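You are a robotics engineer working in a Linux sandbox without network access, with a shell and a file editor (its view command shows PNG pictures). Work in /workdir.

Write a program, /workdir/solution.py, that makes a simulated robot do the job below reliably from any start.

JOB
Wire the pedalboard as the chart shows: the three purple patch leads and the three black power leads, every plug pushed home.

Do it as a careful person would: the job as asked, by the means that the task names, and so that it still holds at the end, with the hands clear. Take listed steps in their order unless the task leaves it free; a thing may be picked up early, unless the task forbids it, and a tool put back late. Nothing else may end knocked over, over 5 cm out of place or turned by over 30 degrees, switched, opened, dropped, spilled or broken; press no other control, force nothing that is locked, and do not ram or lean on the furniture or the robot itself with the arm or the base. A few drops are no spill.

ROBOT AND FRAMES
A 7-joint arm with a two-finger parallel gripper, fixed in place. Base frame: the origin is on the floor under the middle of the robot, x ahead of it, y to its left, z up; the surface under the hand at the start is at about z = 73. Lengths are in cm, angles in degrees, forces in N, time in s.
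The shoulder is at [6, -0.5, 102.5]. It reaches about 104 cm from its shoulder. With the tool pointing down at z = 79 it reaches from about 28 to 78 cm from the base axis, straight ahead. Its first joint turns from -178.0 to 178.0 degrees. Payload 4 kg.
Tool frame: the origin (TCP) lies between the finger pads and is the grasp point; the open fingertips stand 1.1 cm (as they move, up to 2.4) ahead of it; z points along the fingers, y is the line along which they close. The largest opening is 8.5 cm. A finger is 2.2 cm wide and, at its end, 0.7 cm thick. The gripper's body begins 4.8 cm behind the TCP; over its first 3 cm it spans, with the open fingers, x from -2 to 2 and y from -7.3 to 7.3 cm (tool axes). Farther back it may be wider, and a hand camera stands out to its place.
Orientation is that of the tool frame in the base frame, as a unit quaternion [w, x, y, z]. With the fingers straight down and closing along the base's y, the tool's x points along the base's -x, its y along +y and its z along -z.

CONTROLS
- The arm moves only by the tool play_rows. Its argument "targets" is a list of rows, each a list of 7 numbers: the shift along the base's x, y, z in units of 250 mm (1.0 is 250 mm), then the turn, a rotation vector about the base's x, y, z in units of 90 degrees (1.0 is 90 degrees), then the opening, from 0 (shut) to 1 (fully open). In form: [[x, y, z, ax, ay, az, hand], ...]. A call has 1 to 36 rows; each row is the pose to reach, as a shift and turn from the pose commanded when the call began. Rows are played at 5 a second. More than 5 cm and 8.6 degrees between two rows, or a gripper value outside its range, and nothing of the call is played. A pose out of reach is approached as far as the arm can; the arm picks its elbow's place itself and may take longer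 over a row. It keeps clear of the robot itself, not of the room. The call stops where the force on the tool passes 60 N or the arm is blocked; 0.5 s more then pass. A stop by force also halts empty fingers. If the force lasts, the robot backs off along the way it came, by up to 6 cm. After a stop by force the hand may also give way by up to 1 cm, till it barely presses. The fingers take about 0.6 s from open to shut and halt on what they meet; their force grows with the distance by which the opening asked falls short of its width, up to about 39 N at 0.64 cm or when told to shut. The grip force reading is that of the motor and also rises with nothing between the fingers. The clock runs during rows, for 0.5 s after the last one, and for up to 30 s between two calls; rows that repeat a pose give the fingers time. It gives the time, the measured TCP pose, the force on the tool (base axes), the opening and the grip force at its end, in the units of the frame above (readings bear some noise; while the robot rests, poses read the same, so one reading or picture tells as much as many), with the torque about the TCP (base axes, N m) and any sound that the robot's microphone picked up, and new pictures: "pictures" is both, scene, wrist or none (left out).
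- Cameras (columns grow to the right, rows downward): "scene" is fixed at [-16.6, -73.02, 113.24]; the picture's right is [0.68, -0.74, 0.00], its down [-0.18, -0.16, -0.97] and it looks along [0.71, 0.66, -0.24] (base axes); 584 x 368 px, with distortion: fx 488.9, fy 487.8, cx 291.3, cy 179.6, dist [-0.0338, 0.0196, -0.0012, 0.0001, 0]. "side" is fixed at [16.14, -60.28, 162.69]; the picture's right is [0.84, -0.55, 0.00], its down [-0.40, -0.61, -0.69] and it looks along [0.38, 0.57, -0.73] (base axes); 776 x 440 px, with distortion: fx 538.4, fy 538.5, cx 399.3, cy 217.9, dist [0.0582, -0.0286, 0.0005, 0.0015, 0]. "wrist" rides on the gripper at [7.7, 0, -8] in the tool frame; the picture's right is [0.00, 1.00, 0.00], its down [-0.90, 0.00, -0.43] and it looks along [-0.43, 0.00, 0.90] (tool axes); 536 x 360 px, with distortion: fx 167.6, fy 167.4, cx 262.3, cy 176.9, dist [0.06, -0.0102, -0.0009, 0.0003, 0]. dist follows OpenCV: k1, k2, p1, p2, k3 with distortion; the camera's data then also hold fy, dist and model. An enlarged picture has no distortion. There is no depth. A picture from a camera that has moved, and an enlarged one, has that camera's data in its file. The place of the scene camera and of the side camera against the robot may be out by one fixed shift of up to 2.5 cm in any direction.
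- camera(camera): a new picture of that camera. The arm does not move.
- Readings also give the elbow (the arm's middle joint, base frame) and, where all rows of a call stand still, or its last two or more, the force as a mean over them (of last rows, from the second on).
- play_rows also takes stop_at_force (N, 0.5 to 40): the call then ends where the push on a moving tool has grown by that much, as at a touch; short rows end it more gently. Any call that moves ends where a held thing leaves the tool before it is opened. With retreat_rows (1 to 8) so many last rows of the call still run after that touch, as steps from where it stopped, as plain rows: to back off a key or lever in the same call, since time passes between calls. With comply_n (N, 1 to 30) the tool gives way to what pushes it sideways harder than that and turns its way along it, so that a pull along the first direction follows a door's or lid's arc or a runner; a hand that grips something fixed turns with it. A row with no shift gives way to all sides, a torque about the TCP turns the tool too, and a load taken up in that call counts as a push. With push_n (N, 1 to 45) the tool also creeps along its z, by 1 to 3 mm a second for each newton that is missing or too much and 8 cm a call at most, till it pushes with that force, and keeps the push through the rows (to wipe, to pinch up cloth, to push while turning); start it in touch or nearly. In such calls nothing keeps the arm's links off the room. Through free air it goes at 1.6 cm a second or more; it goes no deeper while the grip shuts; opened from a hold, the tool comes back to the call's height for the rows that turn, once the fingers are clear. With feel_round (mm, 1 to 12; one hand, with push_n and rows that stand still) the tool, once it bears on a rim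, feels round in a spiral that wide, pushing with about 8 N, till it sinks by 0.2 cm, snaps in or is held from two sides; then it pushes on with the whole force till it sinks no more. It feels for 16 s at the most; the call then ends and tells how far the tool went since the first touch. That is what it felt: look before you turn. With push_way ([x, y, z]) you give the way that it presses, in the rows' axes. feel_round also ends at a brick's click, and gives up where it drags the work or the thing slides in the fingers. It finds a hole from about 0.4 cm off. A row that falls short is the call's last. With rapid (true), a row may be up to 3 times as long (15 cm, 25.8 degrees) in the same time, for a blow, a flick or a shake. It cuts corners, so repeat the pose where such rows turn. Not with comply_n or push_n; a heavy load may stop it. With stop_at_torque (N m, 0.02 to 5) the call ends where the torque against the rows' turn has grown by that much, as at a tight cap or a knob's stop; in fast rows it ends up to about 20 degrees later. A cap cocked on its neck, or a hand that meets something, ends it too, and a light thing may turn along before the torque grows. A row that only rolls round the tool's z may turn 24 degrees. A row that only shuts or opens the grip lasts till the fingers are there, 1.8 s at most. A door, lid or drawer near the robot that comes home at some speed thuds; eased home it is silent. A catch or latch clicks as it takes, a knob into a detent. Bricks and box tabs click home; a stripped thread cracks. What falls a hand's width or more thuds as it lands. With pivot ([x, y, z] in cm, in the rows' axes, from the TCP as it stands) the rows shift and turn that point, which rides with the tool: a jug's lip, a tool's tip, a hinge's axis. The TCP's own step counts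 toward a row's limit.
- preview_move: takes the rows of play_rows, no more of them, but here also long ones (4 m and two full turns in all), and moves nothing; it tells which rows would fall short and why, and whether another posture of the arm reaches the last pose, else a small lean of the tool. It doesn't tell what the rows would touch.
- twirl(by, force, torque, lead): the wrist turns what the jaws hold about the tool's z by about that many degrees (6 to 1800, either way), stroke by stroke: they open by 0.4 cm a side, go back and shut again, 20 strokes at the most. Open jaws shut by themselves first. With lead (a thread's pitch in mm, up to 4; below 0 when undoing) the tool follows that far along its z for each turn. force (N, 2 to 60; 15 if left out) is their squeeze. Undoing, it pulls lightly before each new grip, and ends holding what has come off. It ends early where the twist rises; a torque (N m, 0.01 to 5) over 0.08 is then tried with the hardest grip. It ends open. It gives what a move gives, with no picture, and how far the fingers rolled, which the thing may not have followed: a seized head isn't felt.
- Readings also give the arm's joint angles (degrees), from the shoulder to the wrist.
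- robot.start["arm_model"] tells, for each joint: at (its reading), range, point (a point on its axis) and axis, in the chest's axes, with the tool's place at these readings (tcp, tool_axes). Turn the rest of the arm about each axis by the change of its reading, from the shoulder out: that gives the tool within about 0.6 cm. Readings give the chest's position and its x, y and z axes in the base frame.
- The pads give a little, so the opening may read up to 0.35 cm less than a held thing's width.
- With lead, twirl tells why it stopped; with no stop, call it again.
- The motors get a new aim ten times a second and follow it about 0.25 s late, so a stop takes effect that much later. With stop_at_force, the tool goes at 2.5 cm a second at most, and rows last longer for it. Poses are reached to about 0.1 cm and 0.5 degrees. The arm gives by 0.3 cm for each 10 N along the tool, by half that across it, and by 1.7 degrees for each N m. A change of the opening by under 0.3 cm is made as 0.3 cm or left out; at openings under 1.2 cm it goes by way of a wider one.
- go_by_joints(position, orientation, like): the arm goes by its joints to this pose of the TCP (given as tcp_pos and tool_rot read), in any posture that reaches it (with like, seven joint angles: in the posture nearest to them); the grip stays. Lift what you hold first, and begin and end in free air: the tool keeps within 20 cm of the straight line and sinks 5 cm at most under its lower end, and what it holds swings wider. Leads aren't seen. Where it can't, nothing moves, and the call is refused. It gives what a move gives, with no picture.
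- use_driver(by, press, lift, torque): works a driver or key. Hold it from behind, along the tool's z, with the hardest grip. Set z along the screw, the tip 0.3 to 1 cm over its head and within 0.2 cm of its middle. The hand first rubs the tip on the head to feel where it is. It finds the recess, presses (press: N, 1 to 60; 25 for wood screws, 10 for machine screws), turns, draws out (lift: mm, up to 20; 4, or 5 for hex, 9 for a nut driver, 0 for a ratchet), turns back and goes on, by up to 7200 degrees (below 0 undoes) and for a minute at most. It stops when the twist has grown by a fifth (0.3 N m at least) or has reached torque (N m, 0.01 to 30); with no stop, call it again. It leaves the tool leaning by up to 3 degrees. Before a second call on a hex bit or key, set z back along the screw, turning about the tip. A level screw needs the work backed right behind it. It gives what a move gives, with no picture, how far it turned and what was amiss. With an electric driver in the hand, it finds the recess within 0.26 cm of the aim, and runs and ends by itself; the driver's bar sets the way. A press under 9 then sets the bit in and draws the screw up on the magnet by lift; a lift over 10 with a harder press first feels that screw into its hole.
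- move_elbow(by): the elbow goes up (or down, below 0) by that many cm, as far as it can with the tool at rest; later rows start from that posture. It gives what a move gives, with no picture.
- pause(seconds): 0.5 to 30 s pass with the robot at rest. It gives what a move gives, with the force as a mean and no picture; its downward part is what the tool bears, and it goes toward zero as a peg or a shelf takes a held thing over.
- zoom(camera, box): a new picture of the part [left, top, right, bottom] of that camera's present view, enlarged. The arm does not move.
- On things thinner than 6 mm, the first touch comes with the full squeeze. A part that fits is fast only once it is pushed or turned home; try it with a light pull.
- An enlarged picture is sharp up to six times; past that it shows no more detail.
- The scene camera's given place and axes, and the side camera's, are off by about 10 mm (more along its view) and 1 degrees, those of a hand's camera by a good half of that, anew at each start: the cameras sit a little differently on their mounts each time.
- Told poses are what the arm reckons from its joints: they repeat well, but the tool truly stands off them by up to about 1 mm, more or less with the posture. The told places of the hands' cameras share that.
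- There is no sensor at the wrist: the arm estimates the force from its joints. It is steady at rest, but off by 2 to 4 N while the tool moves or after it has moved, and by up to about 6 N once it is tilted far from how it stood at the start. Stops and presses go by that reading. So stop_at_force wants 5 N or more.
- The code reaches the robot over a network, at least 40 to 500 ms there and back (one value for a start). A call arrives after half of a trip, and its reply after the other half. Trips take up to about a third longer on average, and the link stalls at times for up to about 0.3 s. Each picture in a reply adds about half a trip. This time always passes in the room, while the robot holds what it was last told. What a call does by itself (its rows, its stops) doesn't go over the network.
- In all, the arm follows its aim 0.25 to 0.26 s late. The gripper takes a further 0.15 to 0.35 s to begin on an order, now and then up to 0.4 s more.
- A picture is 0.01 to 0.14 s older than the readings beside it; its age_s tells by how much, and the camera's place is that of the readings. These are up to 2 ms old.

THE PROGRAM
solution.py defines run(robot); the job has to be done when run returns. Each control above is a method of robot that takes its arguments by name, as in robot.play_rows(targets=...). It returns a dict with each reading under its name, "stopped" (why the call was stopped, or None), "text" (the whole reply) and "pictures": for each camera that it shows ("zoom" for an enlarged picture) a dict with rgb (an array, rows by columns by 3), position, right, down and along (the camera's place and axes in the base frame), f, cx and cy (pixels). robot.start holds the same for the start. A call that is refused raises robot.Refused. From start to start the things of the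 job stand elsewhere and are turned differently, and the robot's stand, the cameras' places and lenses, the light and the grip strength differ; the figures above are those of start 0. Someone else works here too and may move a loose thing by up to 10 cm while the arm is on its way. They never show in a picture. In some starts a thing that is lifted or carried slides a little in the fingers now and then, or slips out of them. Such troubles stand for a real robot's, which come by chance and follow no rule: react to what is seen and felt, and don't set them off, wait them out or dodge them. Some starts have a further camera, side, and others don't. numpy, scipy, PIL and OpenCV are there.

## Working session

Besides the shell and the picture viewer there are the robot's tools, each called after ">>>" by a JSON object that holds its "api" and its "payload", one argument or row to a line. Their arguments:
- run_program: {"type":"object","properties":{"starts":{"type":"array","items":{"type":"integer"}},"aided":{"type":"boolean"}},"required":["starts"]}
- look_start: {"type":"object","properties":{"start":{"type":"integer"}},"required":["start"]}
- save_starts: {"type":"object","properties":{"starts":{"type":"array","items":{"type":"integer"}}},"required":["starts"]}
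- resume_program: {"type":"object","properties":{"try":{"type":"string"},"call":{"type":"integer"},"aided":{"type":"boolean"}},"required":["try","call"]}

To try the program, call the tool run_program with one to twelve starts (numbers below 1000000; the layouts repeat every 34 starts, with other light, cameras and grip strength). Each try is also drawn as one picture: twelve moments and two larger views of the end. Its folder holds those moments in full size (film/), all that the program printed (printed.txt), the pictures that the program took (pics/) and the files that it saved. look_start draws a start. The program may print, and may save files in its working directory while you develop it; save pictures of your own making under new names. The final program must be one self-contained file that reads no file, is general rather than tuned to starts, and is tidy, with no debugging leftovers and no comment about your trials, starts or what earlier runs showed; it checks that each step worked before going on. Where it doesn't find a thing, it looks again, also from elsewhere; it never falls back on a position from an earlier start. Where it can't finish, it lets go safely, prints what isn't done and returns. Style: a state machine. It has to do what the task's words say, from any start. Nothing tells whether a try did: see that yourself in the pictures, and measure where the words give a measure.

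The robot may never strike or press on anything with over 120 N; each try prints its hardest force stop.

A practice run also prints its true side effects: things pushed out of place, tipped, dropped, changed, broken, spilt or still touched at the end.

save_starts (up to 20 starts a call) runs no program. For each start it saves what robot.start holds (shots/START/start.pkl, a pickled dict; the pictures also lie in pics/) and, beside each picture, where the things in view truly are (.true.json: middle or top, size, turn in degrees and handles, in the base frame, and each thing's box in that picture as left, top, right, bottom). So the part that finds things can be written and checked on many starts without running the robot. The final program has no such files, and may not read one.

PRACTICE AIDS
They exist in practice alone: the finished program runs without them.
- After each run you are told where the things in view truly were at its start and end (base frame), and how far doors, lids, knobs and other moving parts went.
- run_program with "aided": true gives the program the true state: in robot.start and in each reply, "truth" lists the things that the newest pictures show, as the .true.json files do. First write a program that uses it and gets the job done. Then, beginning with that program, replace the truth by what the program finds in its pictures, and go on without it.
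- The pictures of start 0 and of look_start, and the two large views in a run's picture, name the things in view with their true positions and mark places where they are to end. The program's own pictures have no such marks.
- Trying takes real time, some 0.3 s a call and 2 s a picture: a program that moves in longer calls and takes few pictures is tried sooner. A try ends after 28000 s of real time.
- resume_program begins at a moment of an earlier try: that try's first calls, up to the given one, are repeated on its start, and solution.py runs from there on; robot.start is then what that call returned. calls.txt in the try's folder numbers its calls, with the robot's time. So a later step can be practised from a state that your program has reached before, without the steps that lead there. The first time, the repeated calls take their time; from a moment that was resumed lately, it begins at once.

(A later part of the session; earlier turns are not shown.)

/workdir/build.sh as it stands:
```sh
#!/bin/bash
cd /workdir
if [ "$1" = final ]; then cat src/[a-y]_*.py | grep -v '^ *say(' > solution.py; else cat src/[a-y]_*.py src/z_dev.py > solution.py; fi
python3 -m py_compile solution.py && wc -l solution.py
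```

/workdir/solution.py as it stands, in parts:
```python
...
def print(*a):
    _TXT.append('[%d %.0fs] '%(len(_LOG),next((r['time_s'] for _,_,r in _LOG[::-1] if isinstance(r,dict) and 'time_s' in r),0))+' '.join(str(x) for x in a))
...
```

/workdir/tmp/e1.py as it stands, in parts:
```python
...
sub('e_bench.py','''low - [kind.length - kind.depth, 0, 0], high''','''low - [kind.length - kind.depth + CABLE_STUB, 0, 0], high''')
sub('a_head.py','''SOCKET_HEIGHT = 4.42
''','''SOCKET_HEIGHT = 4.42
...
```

View /workdir/tmp/show.png

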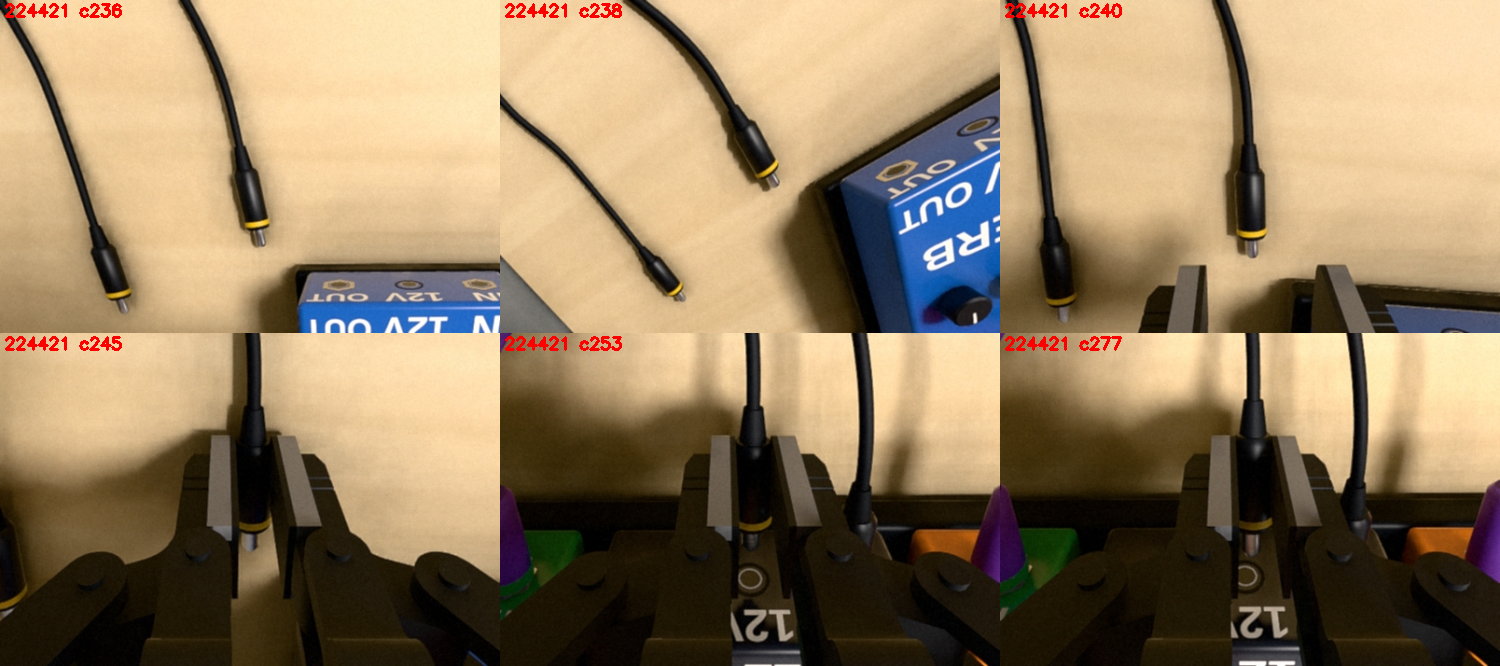

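```bash
cd /workdir && python3 - <<'E'
import glob
fs=sorted(glob.glob('src/[a-f]_*.py'))
for f in fs:
    s=open(f).read().rstrip('\n')
    nxt=fs.index(f)+1<len(fs)
    s+= '\n' if not nxt else ('\n\n' if f.endswith('a_head.py') else '\n\n\n')
    open(f,'w').write(s)
E
./build.sh final && awk 'length>120' solution.py; grep -n "say\|print" solution.py; python3 -m pyflakes solution.py 2>/dev/null; python3 - <<'E'
import ast,re
src=open('/workdir/solution.py').read()
t=ast.parse(src)
names=set()
for n in ast.walk(t):
    if isinstance(n,(ast.FunctionDef,ast.ClassDef)): names.add(n.name)
    elif isinstance(n,ast.Name) and isinstance(n.ctx,ast.Store): names.add(n.id)
    elif isinstance(n,ast.Attribute) and isinstance(n.ctx,ast.Store): names.add(n.attr)
print([n for n in names if len(re.findall(r'\b'+n+r'\b',src))<2])
E
cp solution.py tmp/final_041.py; rm -rf tmp/src_041; cp -r src tmp/src_041
```

```text
1620 solution.py
930:    footprint = np.array([(0, 1.2, 0), (0, -1.2, 0), *spine])
932:    room = bench.room(spots[:, None] + footprint @ turns.transpose(0, 2, 1)).min(1)
1042:        print(f"Not plugged: {', '.join(missing)}." if missing else "All six leads are plugged in.")
[]
```

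>>> {"api": "run_program", "payload": {
  "starts": [499848,510049,520250,530451,540652,550853,561054,571255,581456,591657,601858,612059]
}}

```text
start 499848: the program ran to its end; ended at 861 s after 435 calls; force stops 0; side effects: none; picture: runs/041_start499848/film.png
truly, at the start (base frame, cm): purple patch lead middle [33.5, 81.6, 73.3]; purple jack plug middle [43.3, 76.4, 73.6], turned -129.0 degrees; purple jack plug middle [40.6, 73.2, 73.6], turned -129.0 degrees; purple patch lead middle [18.3, 57.0, 74.5]; purple jack plug middle [24.6, 66.1, 74.8], turned -46.0 degrees; purple jack plug middle [27.5, 63.1, 74.8], turned -46.0 degrees; purple patch lead middle [21.3, 39.6, 74.5]; purple jack plug middle [30.3, 33.4, 74.8], turned -136.0 degrees; purple jack plug middle [27.3, 30.5, 74.8], turned -136.0 degrees; black power lead middle [48.0, 12.4, 74.5]; black power plug middle [38.6, 18.9, 74.8], turned 44.0 degrees; black power plug middle [41.6, 21.9, 74.8], turned 44.0 degrees; black power lead middle [90.5, 28.0, 73.3]; black power plug middle [80.7, 33.8, 73.6], turned 48.0 degrees; black power plug middle [83.5, 37.0, 73.6], turned 49.0 degrees; black power lead middle [65.1, 10.4, 74.5]
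truly, at the end (base frame, cm): purple patch lead middle [23.0, 42.1, 76.5]; purple jack plug middle [28.7, 51.1, 78.5], turned -46.0 degrees; purple jack plug middle [32.1, 47.6, 78.5], turned -46.0 degrees; purple patch lead middle [45.6, 18.7, 76.8]; purple jack plug middle [51.7, 27.5, 78.5], turned -46.0 degrees; purple jack plug middle [54.7, 24.4, 78.5], turned -46.0 degrees; purple patch lead middle [35.1, 30.9, 76.4]; purple jack plug middle [36.5, 43.2, 78.5], turned -46.0 degrees; purple jack plug middle [47.3, 32.0, 78.5], turned -46.0 degrees; black power lead middle [36.6, 27.1, 76.3]; black power plug middle [39.3, 39.3, 78.5], turned -45.0 degrees; black power plug middle [49.0, 29.3, 78.5], turned -46.0 degrees; black power lead middle [32.6, 33.3, 77.2]; black power plug middle [33.8, 44.9, 78.5], turned -45.0 degrees; black power plug middle [43.6, 34.9, 78.5], turned -46.0 degrees; black power lead middle [42.1, 22.8, 76.6]
All six leads are plugged in.

start 510049: the program ran to its end; ended at 708 s after 418 calls; force stops 0; side effects: none; picture: runs/041_start510049/film.png
truly, at the start (base frame, cm): purple patch lead middle [20.6, 75.6, 73.3]; purple jack plug middle [31.3, 73.9, 73.6], turned -106.0 degrees; purple jack plug middle [30.1, 69.9, 73.6], turned -106.0 degrees; purple patch lead middle [11.5, 55.8, 74.5]; purple jack plug middle [17.6, 65.0, 74.8], turned -45.0 degrees; purple jack plug middle [20.6, 62.0, 74.8], turned -45.0 degrees; purple patch lead middle [14.7, 38.5, 74.5]; purple jack plug middle [23.9, 32.4, 74.8], turned -135.0 degrees; purple jack plug middle [21.0, 29.4, 74.8], turned -135.0 degrees; black power lead middle [41.9, 11.7, 74.5]; black power plug middle [32.4, 18.1, 74.8],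 turned 45.0 degrees; black power plug middle [35.4, 21.0, 74.8], turned 45.0 degrees; black power lead middle [73.8, 23.7, 73.3]; black power plug middle [65.9, 31.9, 73.6], turned 33.0 degrees; black power plug middle [69.4, 34.2, 73.6], turned 33.0 degrees; black power lead middle [59.0, 10.0, 74.5]
truly, at the end (base frame, cm): purple patch lead middle [16.1, 41.3, 76.5]; purple jack plug middle [22.0, 50.0, 78.5], turned -44.0 degrees; purple jack plug middle [25.5, 46.6, 78.5], turned -45.0 degrees; purple patch lead middle [39.4, 18.0, 76.8]; purple jack plug middle [45.4, 26.9, 78.5], turned -45.0 degrees; purple jack plug middle [48.4, 23.8, 78.5], turned -45.0 degrees; purple patch lead middle [28.7, 29.9, 76.4]; purple jack plug middle [29.9, 42.2, 78.5], turned -45.0 degrees; purple jack plug middle [40.9, 31.3, 78.5], turned -45.0 degrees; black power lead middle [30.3, 26.2, 76.3]; black power plug middle [32.8, 38.5, 78.5], turned -44.0 degrees; black power plug middle [42.7, 28.6, 78.5], turned -45.0 degrees; black power lead middle [26.1, 32.2, 77.0]; black power plug middle [37.1, 34.1, 78.5], turned 126.0 degrees; black power plug middle [27.2, 44.0, 78.5], turned 136.0 degrees; black power lead middle [35.8, 22.0, 76.6]
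All six leads are plugged in.

start 520250: the program ran to its end; ended at 723 s after 427 calls; force stops 0; side effects: none; picture: runs/041_start520250/film.png
truly, at the start (base frame, cm): purple patch lead middle [36.2, 81.1, 73.3]; purple jack plug middle [43.4, 72.9, 73.6], turned -150.0 degrees; purple jack plug middle [39.8, 70.8, 73.6], turned -150.0 degrees; purple patch lead middle [15.7, 51.6, 74.5]; purple jack plug middle [21.8, 60.8, 74.8], turned -45.0 degrees; purple jack plug middle [24.8, 57.9, 74.8], turned -45.0 degrees; purple patch lead middle [18.9, 34.3, 74.5]; purple jack plug middle [28.1, 28.2, 74.8], turned -135.0 degrees; purple jack plug middle [25.2, 25.3, 74.8], turned -135.0 degrees; black power lead middle [46.1, 7.6, 74.5]; black power plug middle [36.6, 13.9, 74.8], turned 45.0 degrees; black power plug middle [39.6, 16.9, 74.8], turned 45.0 degrees; black power lead middle [81.8, 18.8, 73.3]; black power plug middle [72.6, 25.5, 73.6], turned 43.0 degrees; black power plug middle [75.6, 28.4, 73.6], turned 43.0 degrees; black power lead middle [63.3, 5.8, 74.5]
truly, at the end (base frame, cm): purple patch lead middle [20.8, 36.6, 76.5]; purple jack plug middle [26.2, 45.9, 78.5], turned -44.0 degrees; purple jack plug middle [29.7, 42.5, 78.5], turned -45.0 degrees; purple patch lead middle [43.6, 13.9, 76.8]; purple jack plug middle [49.6, 22.8, 78.5], turned -45.0 degrees; purple jack plug middle [52.7, 19.7, 78.5], turned -45.0 degrees; purple patch lead middle [32.9, 25.8, 76.4]; purple jack plug middle [34.1, 38.1, 78.5], turned -45.0 degrees; purple jack plug middle [45.2, 27.2, 78.5], turned -45.0 degrees; black power lead middle [34.4, 22.1, 76.3]; black power plug middle [37.0, 34.3, 78.5], turned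 -45.0 degrees; black power plug middle [46.9, 24.5, 78.5], turned -45.0 degrees; black power lead middle [29.8, 28.8, 76.9]; black power plug middle [41.4, 30.0, 78.5], turned 135.0 degrees; black power plug middle [31.4, 39.8, 78.5], turned -44.0 degrees; black power lead middle [40.1, 17.8, 76.6]
All six leads are plugged in.

start 530451: the program ran to its end; ended at 746 s after 401 calls; force stops 0; side effects: none; picture: runs/041_start530451/film.png
truly, at the start (base frame, cm): purple patch lead middle [67.6, 46.7, 73.3]; purple jack plug middle [69.7, 35.9, 73.6], turned 180.0 degrees; purple jack plug middle [65.5, 35.9, 73.6], turned 180.0 degrees; purple patch lead middle [44.2, 34.1, 74.5]; purple jack plug middle [55.1, 36.1, 74.8], turned -91.0 degrees; purple jack plug middle [55.0, 31.9, 74.8], turned -91.0 degrees; purple patch lead middle [34.0, 19.8, 74.5]; purple jack plug middle [36.0, 9.0, 74.8], turned 179.0 degrees; purple jack plug middle [31.8, 9.0, 74.8], turned 179.0 degrees; black power lead middle [33.6, -18.3, 74.5]; black power plug middle [31.6, -7.1, 74.8], turned -1.0 degrees; black power plug middle [35.8, -7.2, 74.8], turned -1.0 degrees; black power lead middle [66.2, -33.0, 73.3]; black power plug middle [69.6, -22.2, 73.6], turned -28.0 degrees; black power plug middle [73.3, -24.1, 73.6], turned -28.0 degrees; black power lead middle [44.3, -31.9, 74.5]
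truly, at the end (base frame, cm): purple patch lead middle [37.1, 19.5, 76.6]; purple jack plug middle [47.5, 22.6, 78.5], turned -90.0 degrees; purple jack plug middle [47.3, 17.7, 78.5], turned -91.0 degrees; purple patch lead middle [36.5, -12.2, 76.7]; purple jack plug middle [47.0, -10.3, 78.5], turned -91.0 degrees; purple jack plug middle [47.0, -14.7, 78.5], turned -91.0 degrees; purple patch lead middle [37.6, 3.8, 76.4]; purple jack plug middle [47.3, 11.5, 78.5], turned -91.0 degrees; purple jack plug middle [47.0, -4.1, 78.5], turned -91.0 degrees; black power lead middle [36.0, 0.1, 76.3]; black power plug middle [46.6, 6.8, 78.5], turned -90.0 degrees; black power plug middle [46.4, -7.1, 78.5], turned -91.0 degrees; black power lead middle [37.6, 7.2, 77.0]; black power plug middle [46.5, 0.7, 78.5], turned 88.0 degrees; black power plug middle [46.7, 14.6, 78.5], turned 90.0 degrees; black power lead middle [36.9, -6.8, 76.6]
All six leads are plugged in.

start 540652: the program ran to its end; ended at 708 s after 406 calls; force stops 0; side effects: none; picture: runs/041_start540652/film.png
truly, at the start (base frame, cm): purple patch lead middle [67.2, 42.8, 73.3]; purple jack plug middle [68.6, 31.9, 73.6], turned 176.0 degrees; purple jack plug middle [64.4, 32.2, 73.6], turned 176.0 degrees; purple patch lead middle [43.4, 31.4, 74.5]; purple jack plug middle [54.2, 33.6, 74.8], turned -90.0 degrees; purple jack plug middle [54.3, 29.4, 74.8], turned -89.0 degrees; purple patch lead middle [33.6, 16.8, 74.5]; purple jack plug middle [35.8, 6.0, 74.8], turned -180.0 degrees; purple jack plug middle [31.6, 6.0, 74.8], turned -179.0 degrees; black power lead middle [34.0, -21.3, 74.5]; black power plug middle [31.8, -10.1, 74.8], turned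 0.0 degrees; black power plug middle [36.0, -10.1, 74.8], turned 1.0 degrees; black power lead middle [69.8, -41.9, 73.3]; black power plug middle [68.3, -30.6, 73.6], turned -3.0 degrees; black power plug middle [72.5, -30.9, 73.6], turned -3.0 degrees; black power lead middle [45.0, -34.6, 74.5]
truly, at the end (base frame, cm): purple patch lead middle [36.6, 16.5, 76.6]; purple jack plug middle [46.9, 19.9, 78.5], turned -89.0 degrees; purple jack plug middle [46.9, 15.1, 78.5], turned -89.0 degrees; purple patch lead middle [36.8, -15.1, 76.7]; purple jack plug middle [47.2, -12.9, 78.5], turned -89.0 degrees; purple jack plug middle [47.3, -17.3, 78.5], turned -89.0 degrees; purple patch lead middle [37.5, 0.9, 76.4]; purple jack plug middle [47.0, 8.8, 78.5], turned -89.0 degrees; purple jack plug middle [47.2, -6.7, 78.5], turned -90.0 degrees; black power lead middle [35.9, -2.8, 76.4]; black power plug middle [46.4, 4.1, 78.5], turned -89.0 degrees; black power plug middle [46.5, -9.8, 78.5], turned -90.0 degrees; black power lead middle [37.4, 4.3, 77.1]; black power plug middle [46.5, -2.0, 78.5], turned -90.0 degrees; black power plug middle [46.3, 11.9, 78.5], turned 91.0 degrees; black power lead middle [37.0, -9.7, 76.6]
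All six leads are plugged in.

start 550853: the program ran to its end; ended at 734 s after 377 calls; force stops 0; side effects: none; picture: runs/041_start550853/film.png
truly, at the start (base frame, cm): purple patch lead middle [64.8, 47.3, 73.3]; purple jack plug middle [69.8, 37.5, 73.6], turned -164.0 degrees; purple jack plug middle [65.8, 36.3, 73.6], turned -164.0 degrees; purple patch lead middle [42.7, 36.6, 74.5]; purple jack plug middle [53.5, 38.7, 74.8], turned -90.0 degrees; purple jack plug middle [53.5, 34.5, 74.8], turned -90.0 degrees; purple patch lead middle [32.6, 22.2, 74.5]; purple jack plug middle [34.7, 11.4, 74.8], turned 180.0 degrees; purple jack plug middle [30.5, 11.4, 74.8], turned 180.0 degrees; black power lead middle [32.5, -15.9, 74.5]; black power plug middle [30.4, -4.7, 74.8], turned 0.0 degrees; black power plug middle [34.6, -4.7, 74.8], turned 0.0 degrees; black power lead middle [70.8, -38.4, 73.3]; black power plug middle [65.1, -28.5, 73.6], turned 19.0 degrees; black power plug middle [69.1, -27.2, 73.6], turned 19.0 degrees; black power lead middle [43.3, -29.4, 74.5]
truly, at the end (base frame, cm): purple patch lead middle [35.6, 22.4, 76.5]; purple jack plug middle [45.9, 25.1, 78.5], turned -90.0 degrees; purple jack plug middle [46.0, 20.2, 78.5], turned -90.0 degrees; purple patch lead middle [35.3, -9.7, 76.7]; purple jack plug middle [45.8, -7.8, 78.5], turned -90.0 degrees; purple jack plug middle [45.9, -12.2, 78.5], turned -90.0 degrees; purple patch lead middle [36.3, 6.2, 76.4]; purple jack plug middle [45.9, 14.0, 78.5], turned -90.0 degrees; purple jack plug middle [45.9, -1.6, 78.5], turned -91.0 degrees; black power lead middle [34.7, 2.6, 76.4]; black power plug middle [45.2, 9.3, 78.5], turned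 -90.0 degrees; black power plug middle [45.2, -4.6, 78.5], turned -91.0 degrees; black power lead middle [36.0, 10.4, 76.7]; black power plug middle [45.2, 3.1, 78.5], turned -91.0 degrees; black power plug middle [45.3, 17.1, 78.5], turned -90.0 degrees; black power lead middle [35.7, -4.5, 76.6]
All six leads are plugged in.

start 561054: the program ran to its end; ended at 757 s after 412 calls; force stops 0; side effects: none; picture: runs/041_start561054/film.png
truly, at the start (base frame, cm): purple patch lead middle [72.2, 35.5, 73.3]; purple jack plug middle [70.5, 24.6, 73.6], turned 160.0 degrees; purple jack plug middle [66.6, 26.0, 73.6], turned 160.0 degrees; purple patch lead middle [43.6, 22.7, 74.5]; purple jack plug middle [54.4, 24.8, 74.8], turned -90.0 degrees; purple jack plug middle [54.4, 20.6, 74.8], turned -90.0 degrees; purple patch lead middle [33.5, 8.2, 74.5]; purple jack plug middle [35.7, -2.6, 74.8], turned 180.0 degrees; purple jack plug middle [31.5, -2.6, 74.8], turned -180.0 degrees; black power lead middle [33.6, -29.9, 74.5]; black power plug middle [31.5, -18.7, 74.8], turned 0.0 degrees; black power plug middle [35.7, -18.7, 74.8], turned 0.0 degrees; black power lead middle [78.3, -42.4, 73.3]; black power plug middle [71.8, -33.0, 73.6], turned 24.0 degrees; black power plug middle [75.6, -31.3, 73.6], turned 24.0 degrees; black power lead middle [44.4, -43.3, 74.5]
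truly, at the end (base frame, cm): purple patch lead middle [36.5, 8.5, 76.5]; purple jack plug middle [46.9, 11.2, 78.5], turned -90.0 degrees; purple jack plug middle [46.8, 6.3, 78.5], turned -90.0 degrees; purple patch lead middle [36.3, -23.7, 76.8]; purple jack plug middle [46.8, -21.7, 78.5], turned -90.0 degrees; purple jack plug middle [46.9, -26.1, 78.5], turned -90.0 degrees; purple patch lead middle [37.3, -7.8, 76.3]; purple jack plug middle [46.8, 0.1, 78.5], turned -90.0 degrees; purple jack plug middle [46.9, -15.5, 78.5], turned -90.0 degrees; black power lead middle [35.7, -11.4, 76.3]; black power plug middle [46.2, -4.6, 78.5], turned -90.0 degrees; black power plug middle [46.2, -18.6, 78.5], turned -90.0 degrees; black power lead middle [37.4, -4.5, 77.2]; black power plug middle [46.2, 3.2, 78.5], turned -88.0 degrees; black power plug middle [46.2, -10.8, 78.5], turned -90.0 degrees; black power lead middle [36.7, -18.4, 76.6]
All six leads are plugged in.

start 571255: the program ran to its end; ended at 795 s after 444 calls; force stops 0; side effects: none; picture: runs/041_start571255/film.png
truly, at the start (base frame, cm): purple patch lead middle [31.5, 80.6, 73.3]; purple jack plug middle [42.2, 78.2, 73.6], turned -114.0 degrees; purple jack plug middle [40.6, 74.3, 73.6], turned -114.0 degrees; purple patch lead middle [24.9, 56.3, 74.5]; purple jack plug middle [30.8, 65.6, 74.8], turned -43.0 degrees; purple jack plug middle [33.8, 62.7, 74.8], turned -43.0 degrees; purple patch lead middle [28.5, 39.1, 74.5]; purple jack plug middle [37.9, 33.2, 74.8], turned -133.0 degrees; purple jack plug middle [35.0, 30.1, 74.8], turned -133.0 degrees; black power lead middle [56.3, 12.9, 74.5]; black power plug middle [46.7, 19.1, 74.8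], turned 47.0 degrees; black power plug middle [49.6, 22.1, 74.8], turned 47.0 degrees; black power lead middle [93.2, 26.5, 73.3]; black power plug middle [82.5, 30.5, 73.6], turned 59.0 degrees; black power plug middle [84.7, 34.1, 73.6], turned 59.0 degrees; black power lead middle [73.5, 11.6, 74.5]
truly, at the end (base frame, cm): purple patch lead middle [30.2, 41.5, 76.5]; purple jack plug middle [35.5, 50.8, 78.5], turned -43.0 degrees; purple jack plug middle [39.1, 47.4, 78.5], turned -43.0 degrees; purple patch lead middle [53.8, 19.0, 76.9]; purple jack plug middle [59.4, 28.2, 78.5], turned -44.0 degrees; purple jack plug middle [62.7, 25.2, 78.5], turned -43.0 degrees; purple patch lead middle [42.7, 30.8, 76.4]; purple jack plug middle [43.6, 43.2, 78.5], turned -43.0 degrees; purple jack plug middle [54.9, 32.5, 78.5], turned -44.0 degrees; black power lead middle [44.4, 27.1, 76.3]; black power plug middle [46.6, 39.5, 78.5], turned -43.0 degrees; black power plug middle [56.7, 29.9, 78.5], turned -44.0 degrees; black power lead middle [40.1, 33.1, 77.0]; black power plug middle [51.1, 35.2, 78.5], turned -44.0 degrees; black power plug middle [40.9, 44.8, 78.5], turned 138.0 degrees; black power lead middle [50.1, 23.0, 76.7]
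All six leads are plugged in.

start 581456: the program ran to its end; ended at 849 s after 450 calls; force stops 0; side effects: none; picture: runs/041_start581456/film.png
truly, at the start (base frame, cm): purple patch lead middle [28.9, 75.2, 73.3]; purple jack plug middle [39.6, 72.6, 73.6], turned -115.0 degrees; purple jack plug middle [37.8, 68.8, 73.6], turned -115.0 degrees; purple patch lead middle [13.1, 53.9, 74.5]; purple jack plug middle [19.3, 63.0, 74.8], turned -45.0 degrees; purple jack plug middle [22.2, 60.0, 74.8], turned -45.0 degrees; purple patch lead middle [16.3, 36.5, 74.5]; purple jack plug middle [25.4, 30.4, 74.8], turned -135.0 degrees; purple jack plug middle [22.4, 27.4, 74.8], turned -135.0 degrees; black power lead middle [43.3, 9.6, 74.5]; black power plug middle [33.8, 16.0, 74.8], turned 45.0 degrees; black power plug middle [36.8, 19.0, 74.8], turned 45.0 degrees; black power lead middle [86.3, 27.1, 73.3]; black power plug middle [76.9, 33.5, 73.6], turned 45.0 degrees; black power plug middle [79.8, 36.5, 73.6], turned 45.0 degrees; black power lead middle [60.4, 7.8, 74.5]
truly, at the end (base frame, cm): purple patch lead middle [18.0, 39.0, 76.4]; purple jack plug middle [23.6, 48.2, 78.5], turned -45.0 degrees; purple jack plug middle [27.0, 44.6, 78.5], turned -45.0 degrees; purple patch lead middle [40.9, 16.1, 76.8]; purple jack plug middle [46.9, 24.9, 78.5], turned -45.0 degrees; purple jack plug middle [50.0, 21.8, 78.5], turned -45.0 degrees; purple patch lead middle [30.2, 27.9, 76.4]; purple jack plug middle [31.5, 40.3, 78.5], turned -45.0 degrees; purple jack plug middle [42.5, 29.2, 78.5], turned -45.0 degrees; black power lead middle [31.7, 24.2, 76.4]; black power plug middle [34.3, 36.5, 78.5], turned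 -45.0 degrees; black power plug middle [44.2, 26.6, 78.5], turned -45.0 degrees; black power lead middle [27.7, 30.4, 77.2]; black power plug middle [28.8, 42.0, 78.5], turned -44.0 degrees; black power plug middle [38.7, 32.1, 78.5], turned -47.0 degrees; black power lead middle [37.3, 19.9, 76.6]
All six leads are plugged in.

start 591657: the program ran to its end; ended at 752 s after 435 calls; force stops 0; side effects: none; picture: runs/041_start591657/film.png
truly, at the start (base frame, cm): purple patch lead middle [31.5, 79.4, 73.3]; purple jack plug middle [41.3, 74.2, 73.6], turned -129.0 degrees; purple jack plug middle [38.6, 71.0, 73.6], turned -129.0 degrees; purple patch lead middle [14.5, 59.4, 74.5]; purple jack plug middle [20.6, 68.5, 74.8], turned -45.0 degrees; purple jack plug middle [23.6, 65.5, 74.8], turned -45.0 degrees; purple patch lead middle [17.6, 42.0, 74.5]; purple jack plug middle [26.7, 35.9, 74.8], turned -135.0 degrees; purple jack plug middle [23.8, 32.9, 74.8], turned -135.0 degrees; black power lead middle [44.6, 15.1, 74.5]; black power plug middle [35.2, 21.5, 74.8], turned 45.0 degrees; black power plug middle [38.1, 24.5, 74.8], turned 45.0 degrees; black power lead middle [84.7, 26.0, 73.3]; black power plug middle [74.1, 30.1, 73.6], turned 58.0 degrees; black power plug middle [76.3, 33.7, 73.6], turned 58.0 degrees; black power lead middle [61.7, 13.3, 74.5]
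truly, at the end (base frame, cm): purple patch lead middle [19.4, 44.5, 76.5]; purple jack plug middle [25.0, 53.7, 78.5], turned -45.0 degrees; purple jack plug middle [28.4, 50.2, 78.5], turned -45.0 degrees; purple patch lead middle [42.2, 21.4, 76.8]; purple jack plug middle [48.1, 30.3, 78.5], turned -45.0 degrees; purple jack plug middle [51.3, 27.2, 78.5], turned -45.0 degrees; purple patch lead middle [31.6, 33.4, 76.3]; purple jack plug middle [32.8, 45.8, 78.5], turned -45.0 degrees; purple jack plug middle [43.8, 34.7, 78.5], turned -45.0 degrees; black power lead middle [33.0, 29.7, 76.4]; black power plug middle [35.6, 42.0, 78.5], turned -45.0 degrees; black power plug middle [45.5, 32.0, 78.5], turned -46.0 degrees; black power lead middle [29.4, 35.9, 77.2]; black power plug middle [30.1, 47.4, 78.5], turned -43.0 degrees; black power plug middle [40.0, 37.6, 78.5], turned -45.0 degrees; black power lead middle [38.6, 25.4, 76.6]
All six leads are plugged in.

start 601858: the program ran to its end; ended at 854 s after 406 calls; force stops 0; side effects: none; picture: runs/041_start601858/film.png
truly, at the start (base frame, cm): purple patch lead middle [66.5, 39.3, 73.3]; purple jack plug middle [72.2, 29.9, 73.6], turned -160.0 degrees; purple jack plug middle [68.2, 28.4, 73.6], turned -160.0 degrees; purple patch lead middle [44.4, 29.3, 74.5]; purple jack plug middle [55.2, 31.4, 74.8], turned -90.0 degrees; purple jack plug middle [55.2, 27.2, 74.8], turned -90.0 degrees; purple patch lead middle [34.3, 14.9, 74.5]; purple jack plug middle [36.4, 4.1, 74.8], turned 180.0 degrees; purple jack plug middle [32.2, 4.1, 74.8], turned 180.0 degrees; black power lead middle [34.3, -23.3, 74.5]; black power plug middle [32.2, -12.0, 74.8], turned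 0.0 degrees; black power plug middle [36.4, -12.0, 74.8], turned 0.0 degrees; black power lead middle [65.6, -41.5, 73.3]; black power plug middle [66.9, -30.1, 73.6], turned -17.0 degrees; black power plug middle [70.9, -31.4, 73.6], turned -17.0 degrees; black power lead middle [45.0, -36.7, 74.5]
truly, at the end (base frame, cm): purple patch lead middle [37.4, 15.1, 76.5]; purple jack plug middle [47.8, 17.8, 78.5], turned -90.0 degrees; purple jack plug middle [47.8, 12.9, 78.5], turned -90.0 degrees; purple patch lead middle [37.1, -17.0, 76.8]; purple jack plug middle [47.7, -15.1, 78.5], turned -90.0 degrees; purple jack plug middle [47.6, -19.5, 78.5], turned -90.0 degrees; purple patch lead middle [38.1, -1.1, 76.4]; purple jack plug middle [47.6, 6.7, 78.5], turned -90.0 degrees; purple jack plug middle [47.6, -8.9, 78.5], turned -91.0 degrees; black power lead middle [36.5, -4.8, 76.3]; black power plug middle [47.0, 2.0, 78.5], turned -90.0 degrees; black power plug middle [46.9, -12.0, 78.5], turned -91.0 degrees; black power lead middle [37.9, 2.4, 77.0]; black power plug middle [47.0, -4.1, 78.5], turned -89.0 degrees; black power plug middle [47.0, 9.8, 78.5], turned 90.0 degrees; black power lead middle [37.4, -11.7, 76.6]
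All six leads are plugged in.

start 612059: the program ran to its end; ended at 834 s after 466 calls; force stops 0; side effects: none; picture: runs/041_start612059/film.png
truly, at the start (base frame, cm): purple patch lead middle [33.2, 78.7, 73.3]; purple jack plug middle [43.9, 76.1, 73.6], turned -115.0 degrees; purple jack plug middle [42.1, 72.3, 73.6], turned -115.0 degrees; purple patch lead middle [17.6, 57.6, 74.5]; purple jack plug middle [23.8, 66.7, 74.8], turned -46.0 degrees; purple jack plug middle [26.7, 63.7, 74.8], turned -45.0 degrees; purple patch lead middle [20.5, 40.3, 74.5]; purple jack plug middle [29.6, 34.1, 74.8], turned -136.0 degrees; purple jack plug middle [26.6, 31.1, 74.8], turned -135.0 degrees; black power lead middle [47.3, 13.1, 74.5]; black power plug middle [37.9, 19.6, 74.8], turned 44.0 degrees; black power plug middle [40.9, 22.6, 74.8], turned 45.0 degrees; black power lead middle [91.5, 28.4, 73.3]; black power plug middle [80.1, 28.6, 73.6], turned 78.0 degrees; black power plug middle [81.0, 32.7, 73.6], turned 78.0 degrees; black power lead middle [64.4, 11.1, 74.5]
truly, at the end (base frame, cm): purple patch lead middle [25.4, 47.6, 77.0]; purple jack plug middle [28.0, 51.9, 78.5], turned 134.0 degrees; purple jack plug middle [31.5, 48.4, 78.5], turned -45.0 degrees; purple patch lead middle [44.9, 19.4, 76.8]; purple jack plug middle [51.0, 28.3, 78.5], turned -46.0 degrees; purple jack plug middle [54.1, 25.2, 78.5], turned -46.0 degrees; purple patch lead middle [34.3, 31.5, 76.4]; purple jack plug middle [35.7, 43.9, 78.5], turned -45.0 degrees; purple jack plug middle [46.6, 32.7, 78.5], turned -46.0 degrees; black power lead middle [35.9, 27.8, 76.3]; black power plug middle [38.6, 40.1, 78.5], turned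 -45.0 degrees; black power plug middle [48.4, 30.1, 78.5], turned -46.0 degrees; black power lead middle [31.9, 33.9, 77.2]; black power plug middle [42.9, 35.7, 78.5], turned -46.0 degrees; black power plug middle [33.1, 45.6, 78.5], turned 135.0 degrees; black power lead middle [41.4, 23.5, 76.6]
All six leads are plugged in.
```

View /workdir/runs/041_start612059/film.png

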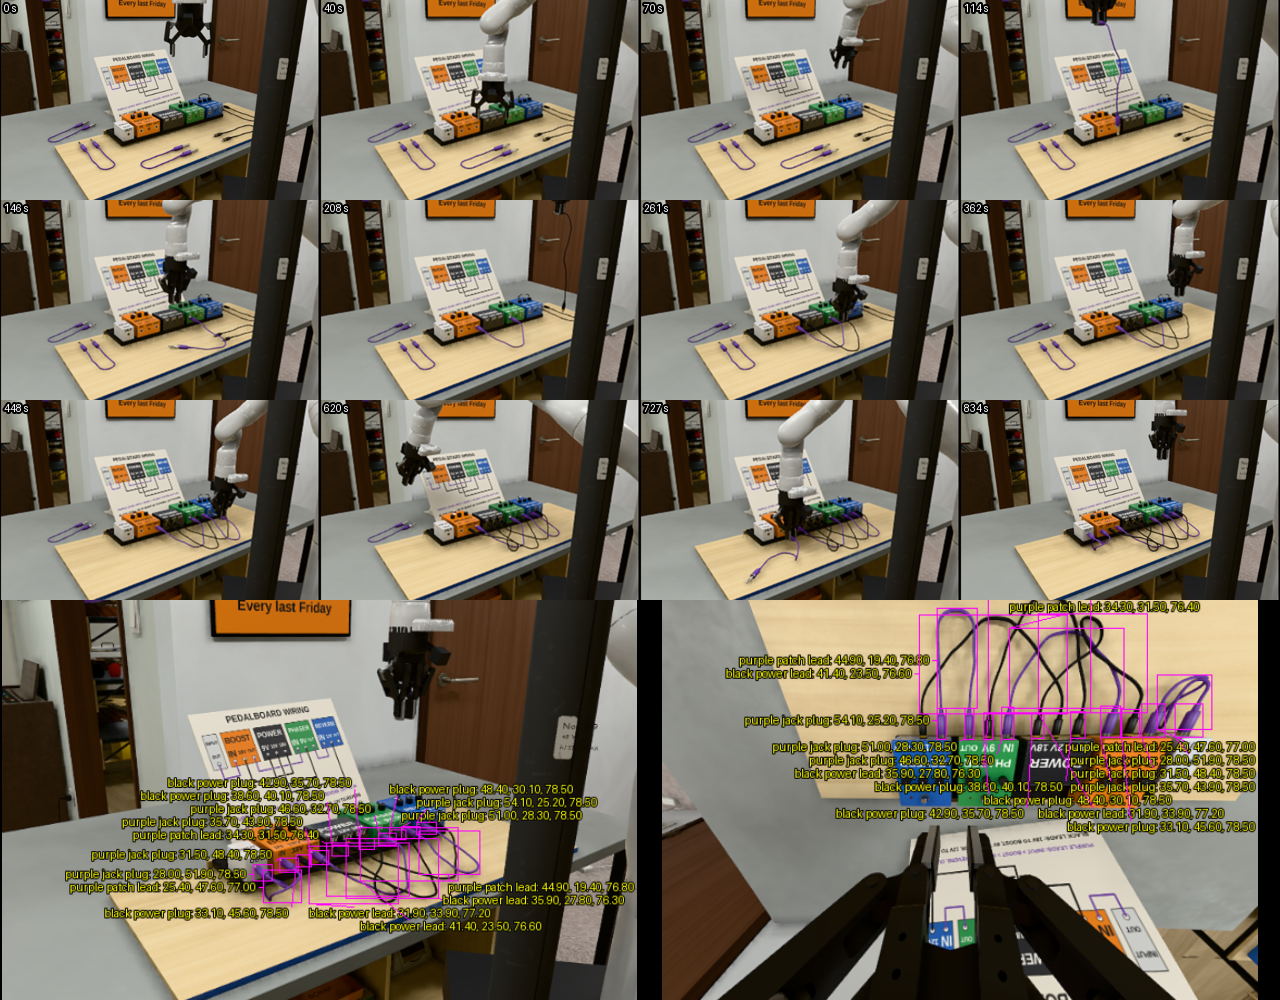

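```bash
cd /workdir && ls runs/041_start612059 runs/041_start612059/film; ls runs/041_start612059/pics | tail -8; tail -30 runs/041_start612059/calls.txt | cut -c1-140
```

```text
runs/041_start612059:
calls.txt
film
film.png
pics
printed.txt
solution.py

runs/041_start612059/film:
00_0s.png
01_40s.png
02_70s.png
03_114s.png
04_146s.png
05_208s.png
06_261s.png
07_362s.png
08_448s.png
09_620s.png
10_727s.png
11_834s.png
500_zoom.json
500_zoom.png
512_zoom.json
512_zoom.png
514_zoom.json
514_zoom.png
516_zoom.json
516_zoom.png
437 785.2 s play_rows
438 787.2 s play_rows
439 788.1 s play_rows
440 790.0 s play_rows
441 791.0 s play_rows
442 792.2 s pause
443 792.4 s zoom
444 793.6 s play_rows
445 795.5 s play_rows
446 796.4 s play_rows
447 798.2 s play_rows
448 799.3 s play_rows
449 800.5 s pause
450 800.7 s zoom
451 801.9 s play_rows
452 804.4 s play_rows
453 806.0 s play_rows
454 810.1 s play_rows
455 814.1 s play_rows
456 818.2 s play_rows
457 819.1 s play_rows
458 822.2 s play_rows
459 824.0 s play_rows
460 826.1 s play_rows
461 826.2 s zoom
462 828.7 s play_rows
463 828.9 s zoom
464 831.2 s play_rows
465 831.4 s zoom
466 833.5 s play_rows
```

```bash
cd /workdir && cat > tmp/ends.py <<'E'
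import sys,glob,cv2,numpy as np
run=sys.argv[1]; tiles=[]
for d in sorted(glob.glob(f'runs/{run}_start*')):
    z=sorted(glob.glob(d+'/pics/*_zoom.png'),key=lambda p:int(p.split('/')[-1].split('_')[0]))[-2:]
    for p in z:
        im=cv2.resize(cv2.imread(p),(390,260),interpolation=cv2.INTER_AREA)
        cv2.putText(im,d.split('start')[1],(4,16),0,0.55,(0,0,255),2); tiles.append(im)
while len(tiles)%4: tiles.append(np.zeros_like(tiles[0]))
cv2.imwrite('tmp/show.png',np.vstack([np.hstack(tiles[i:i+4]) for i in range(0,len(tiles),4)]))
E
python3 tmp/ends.py 041
```

```text
(no output)
```

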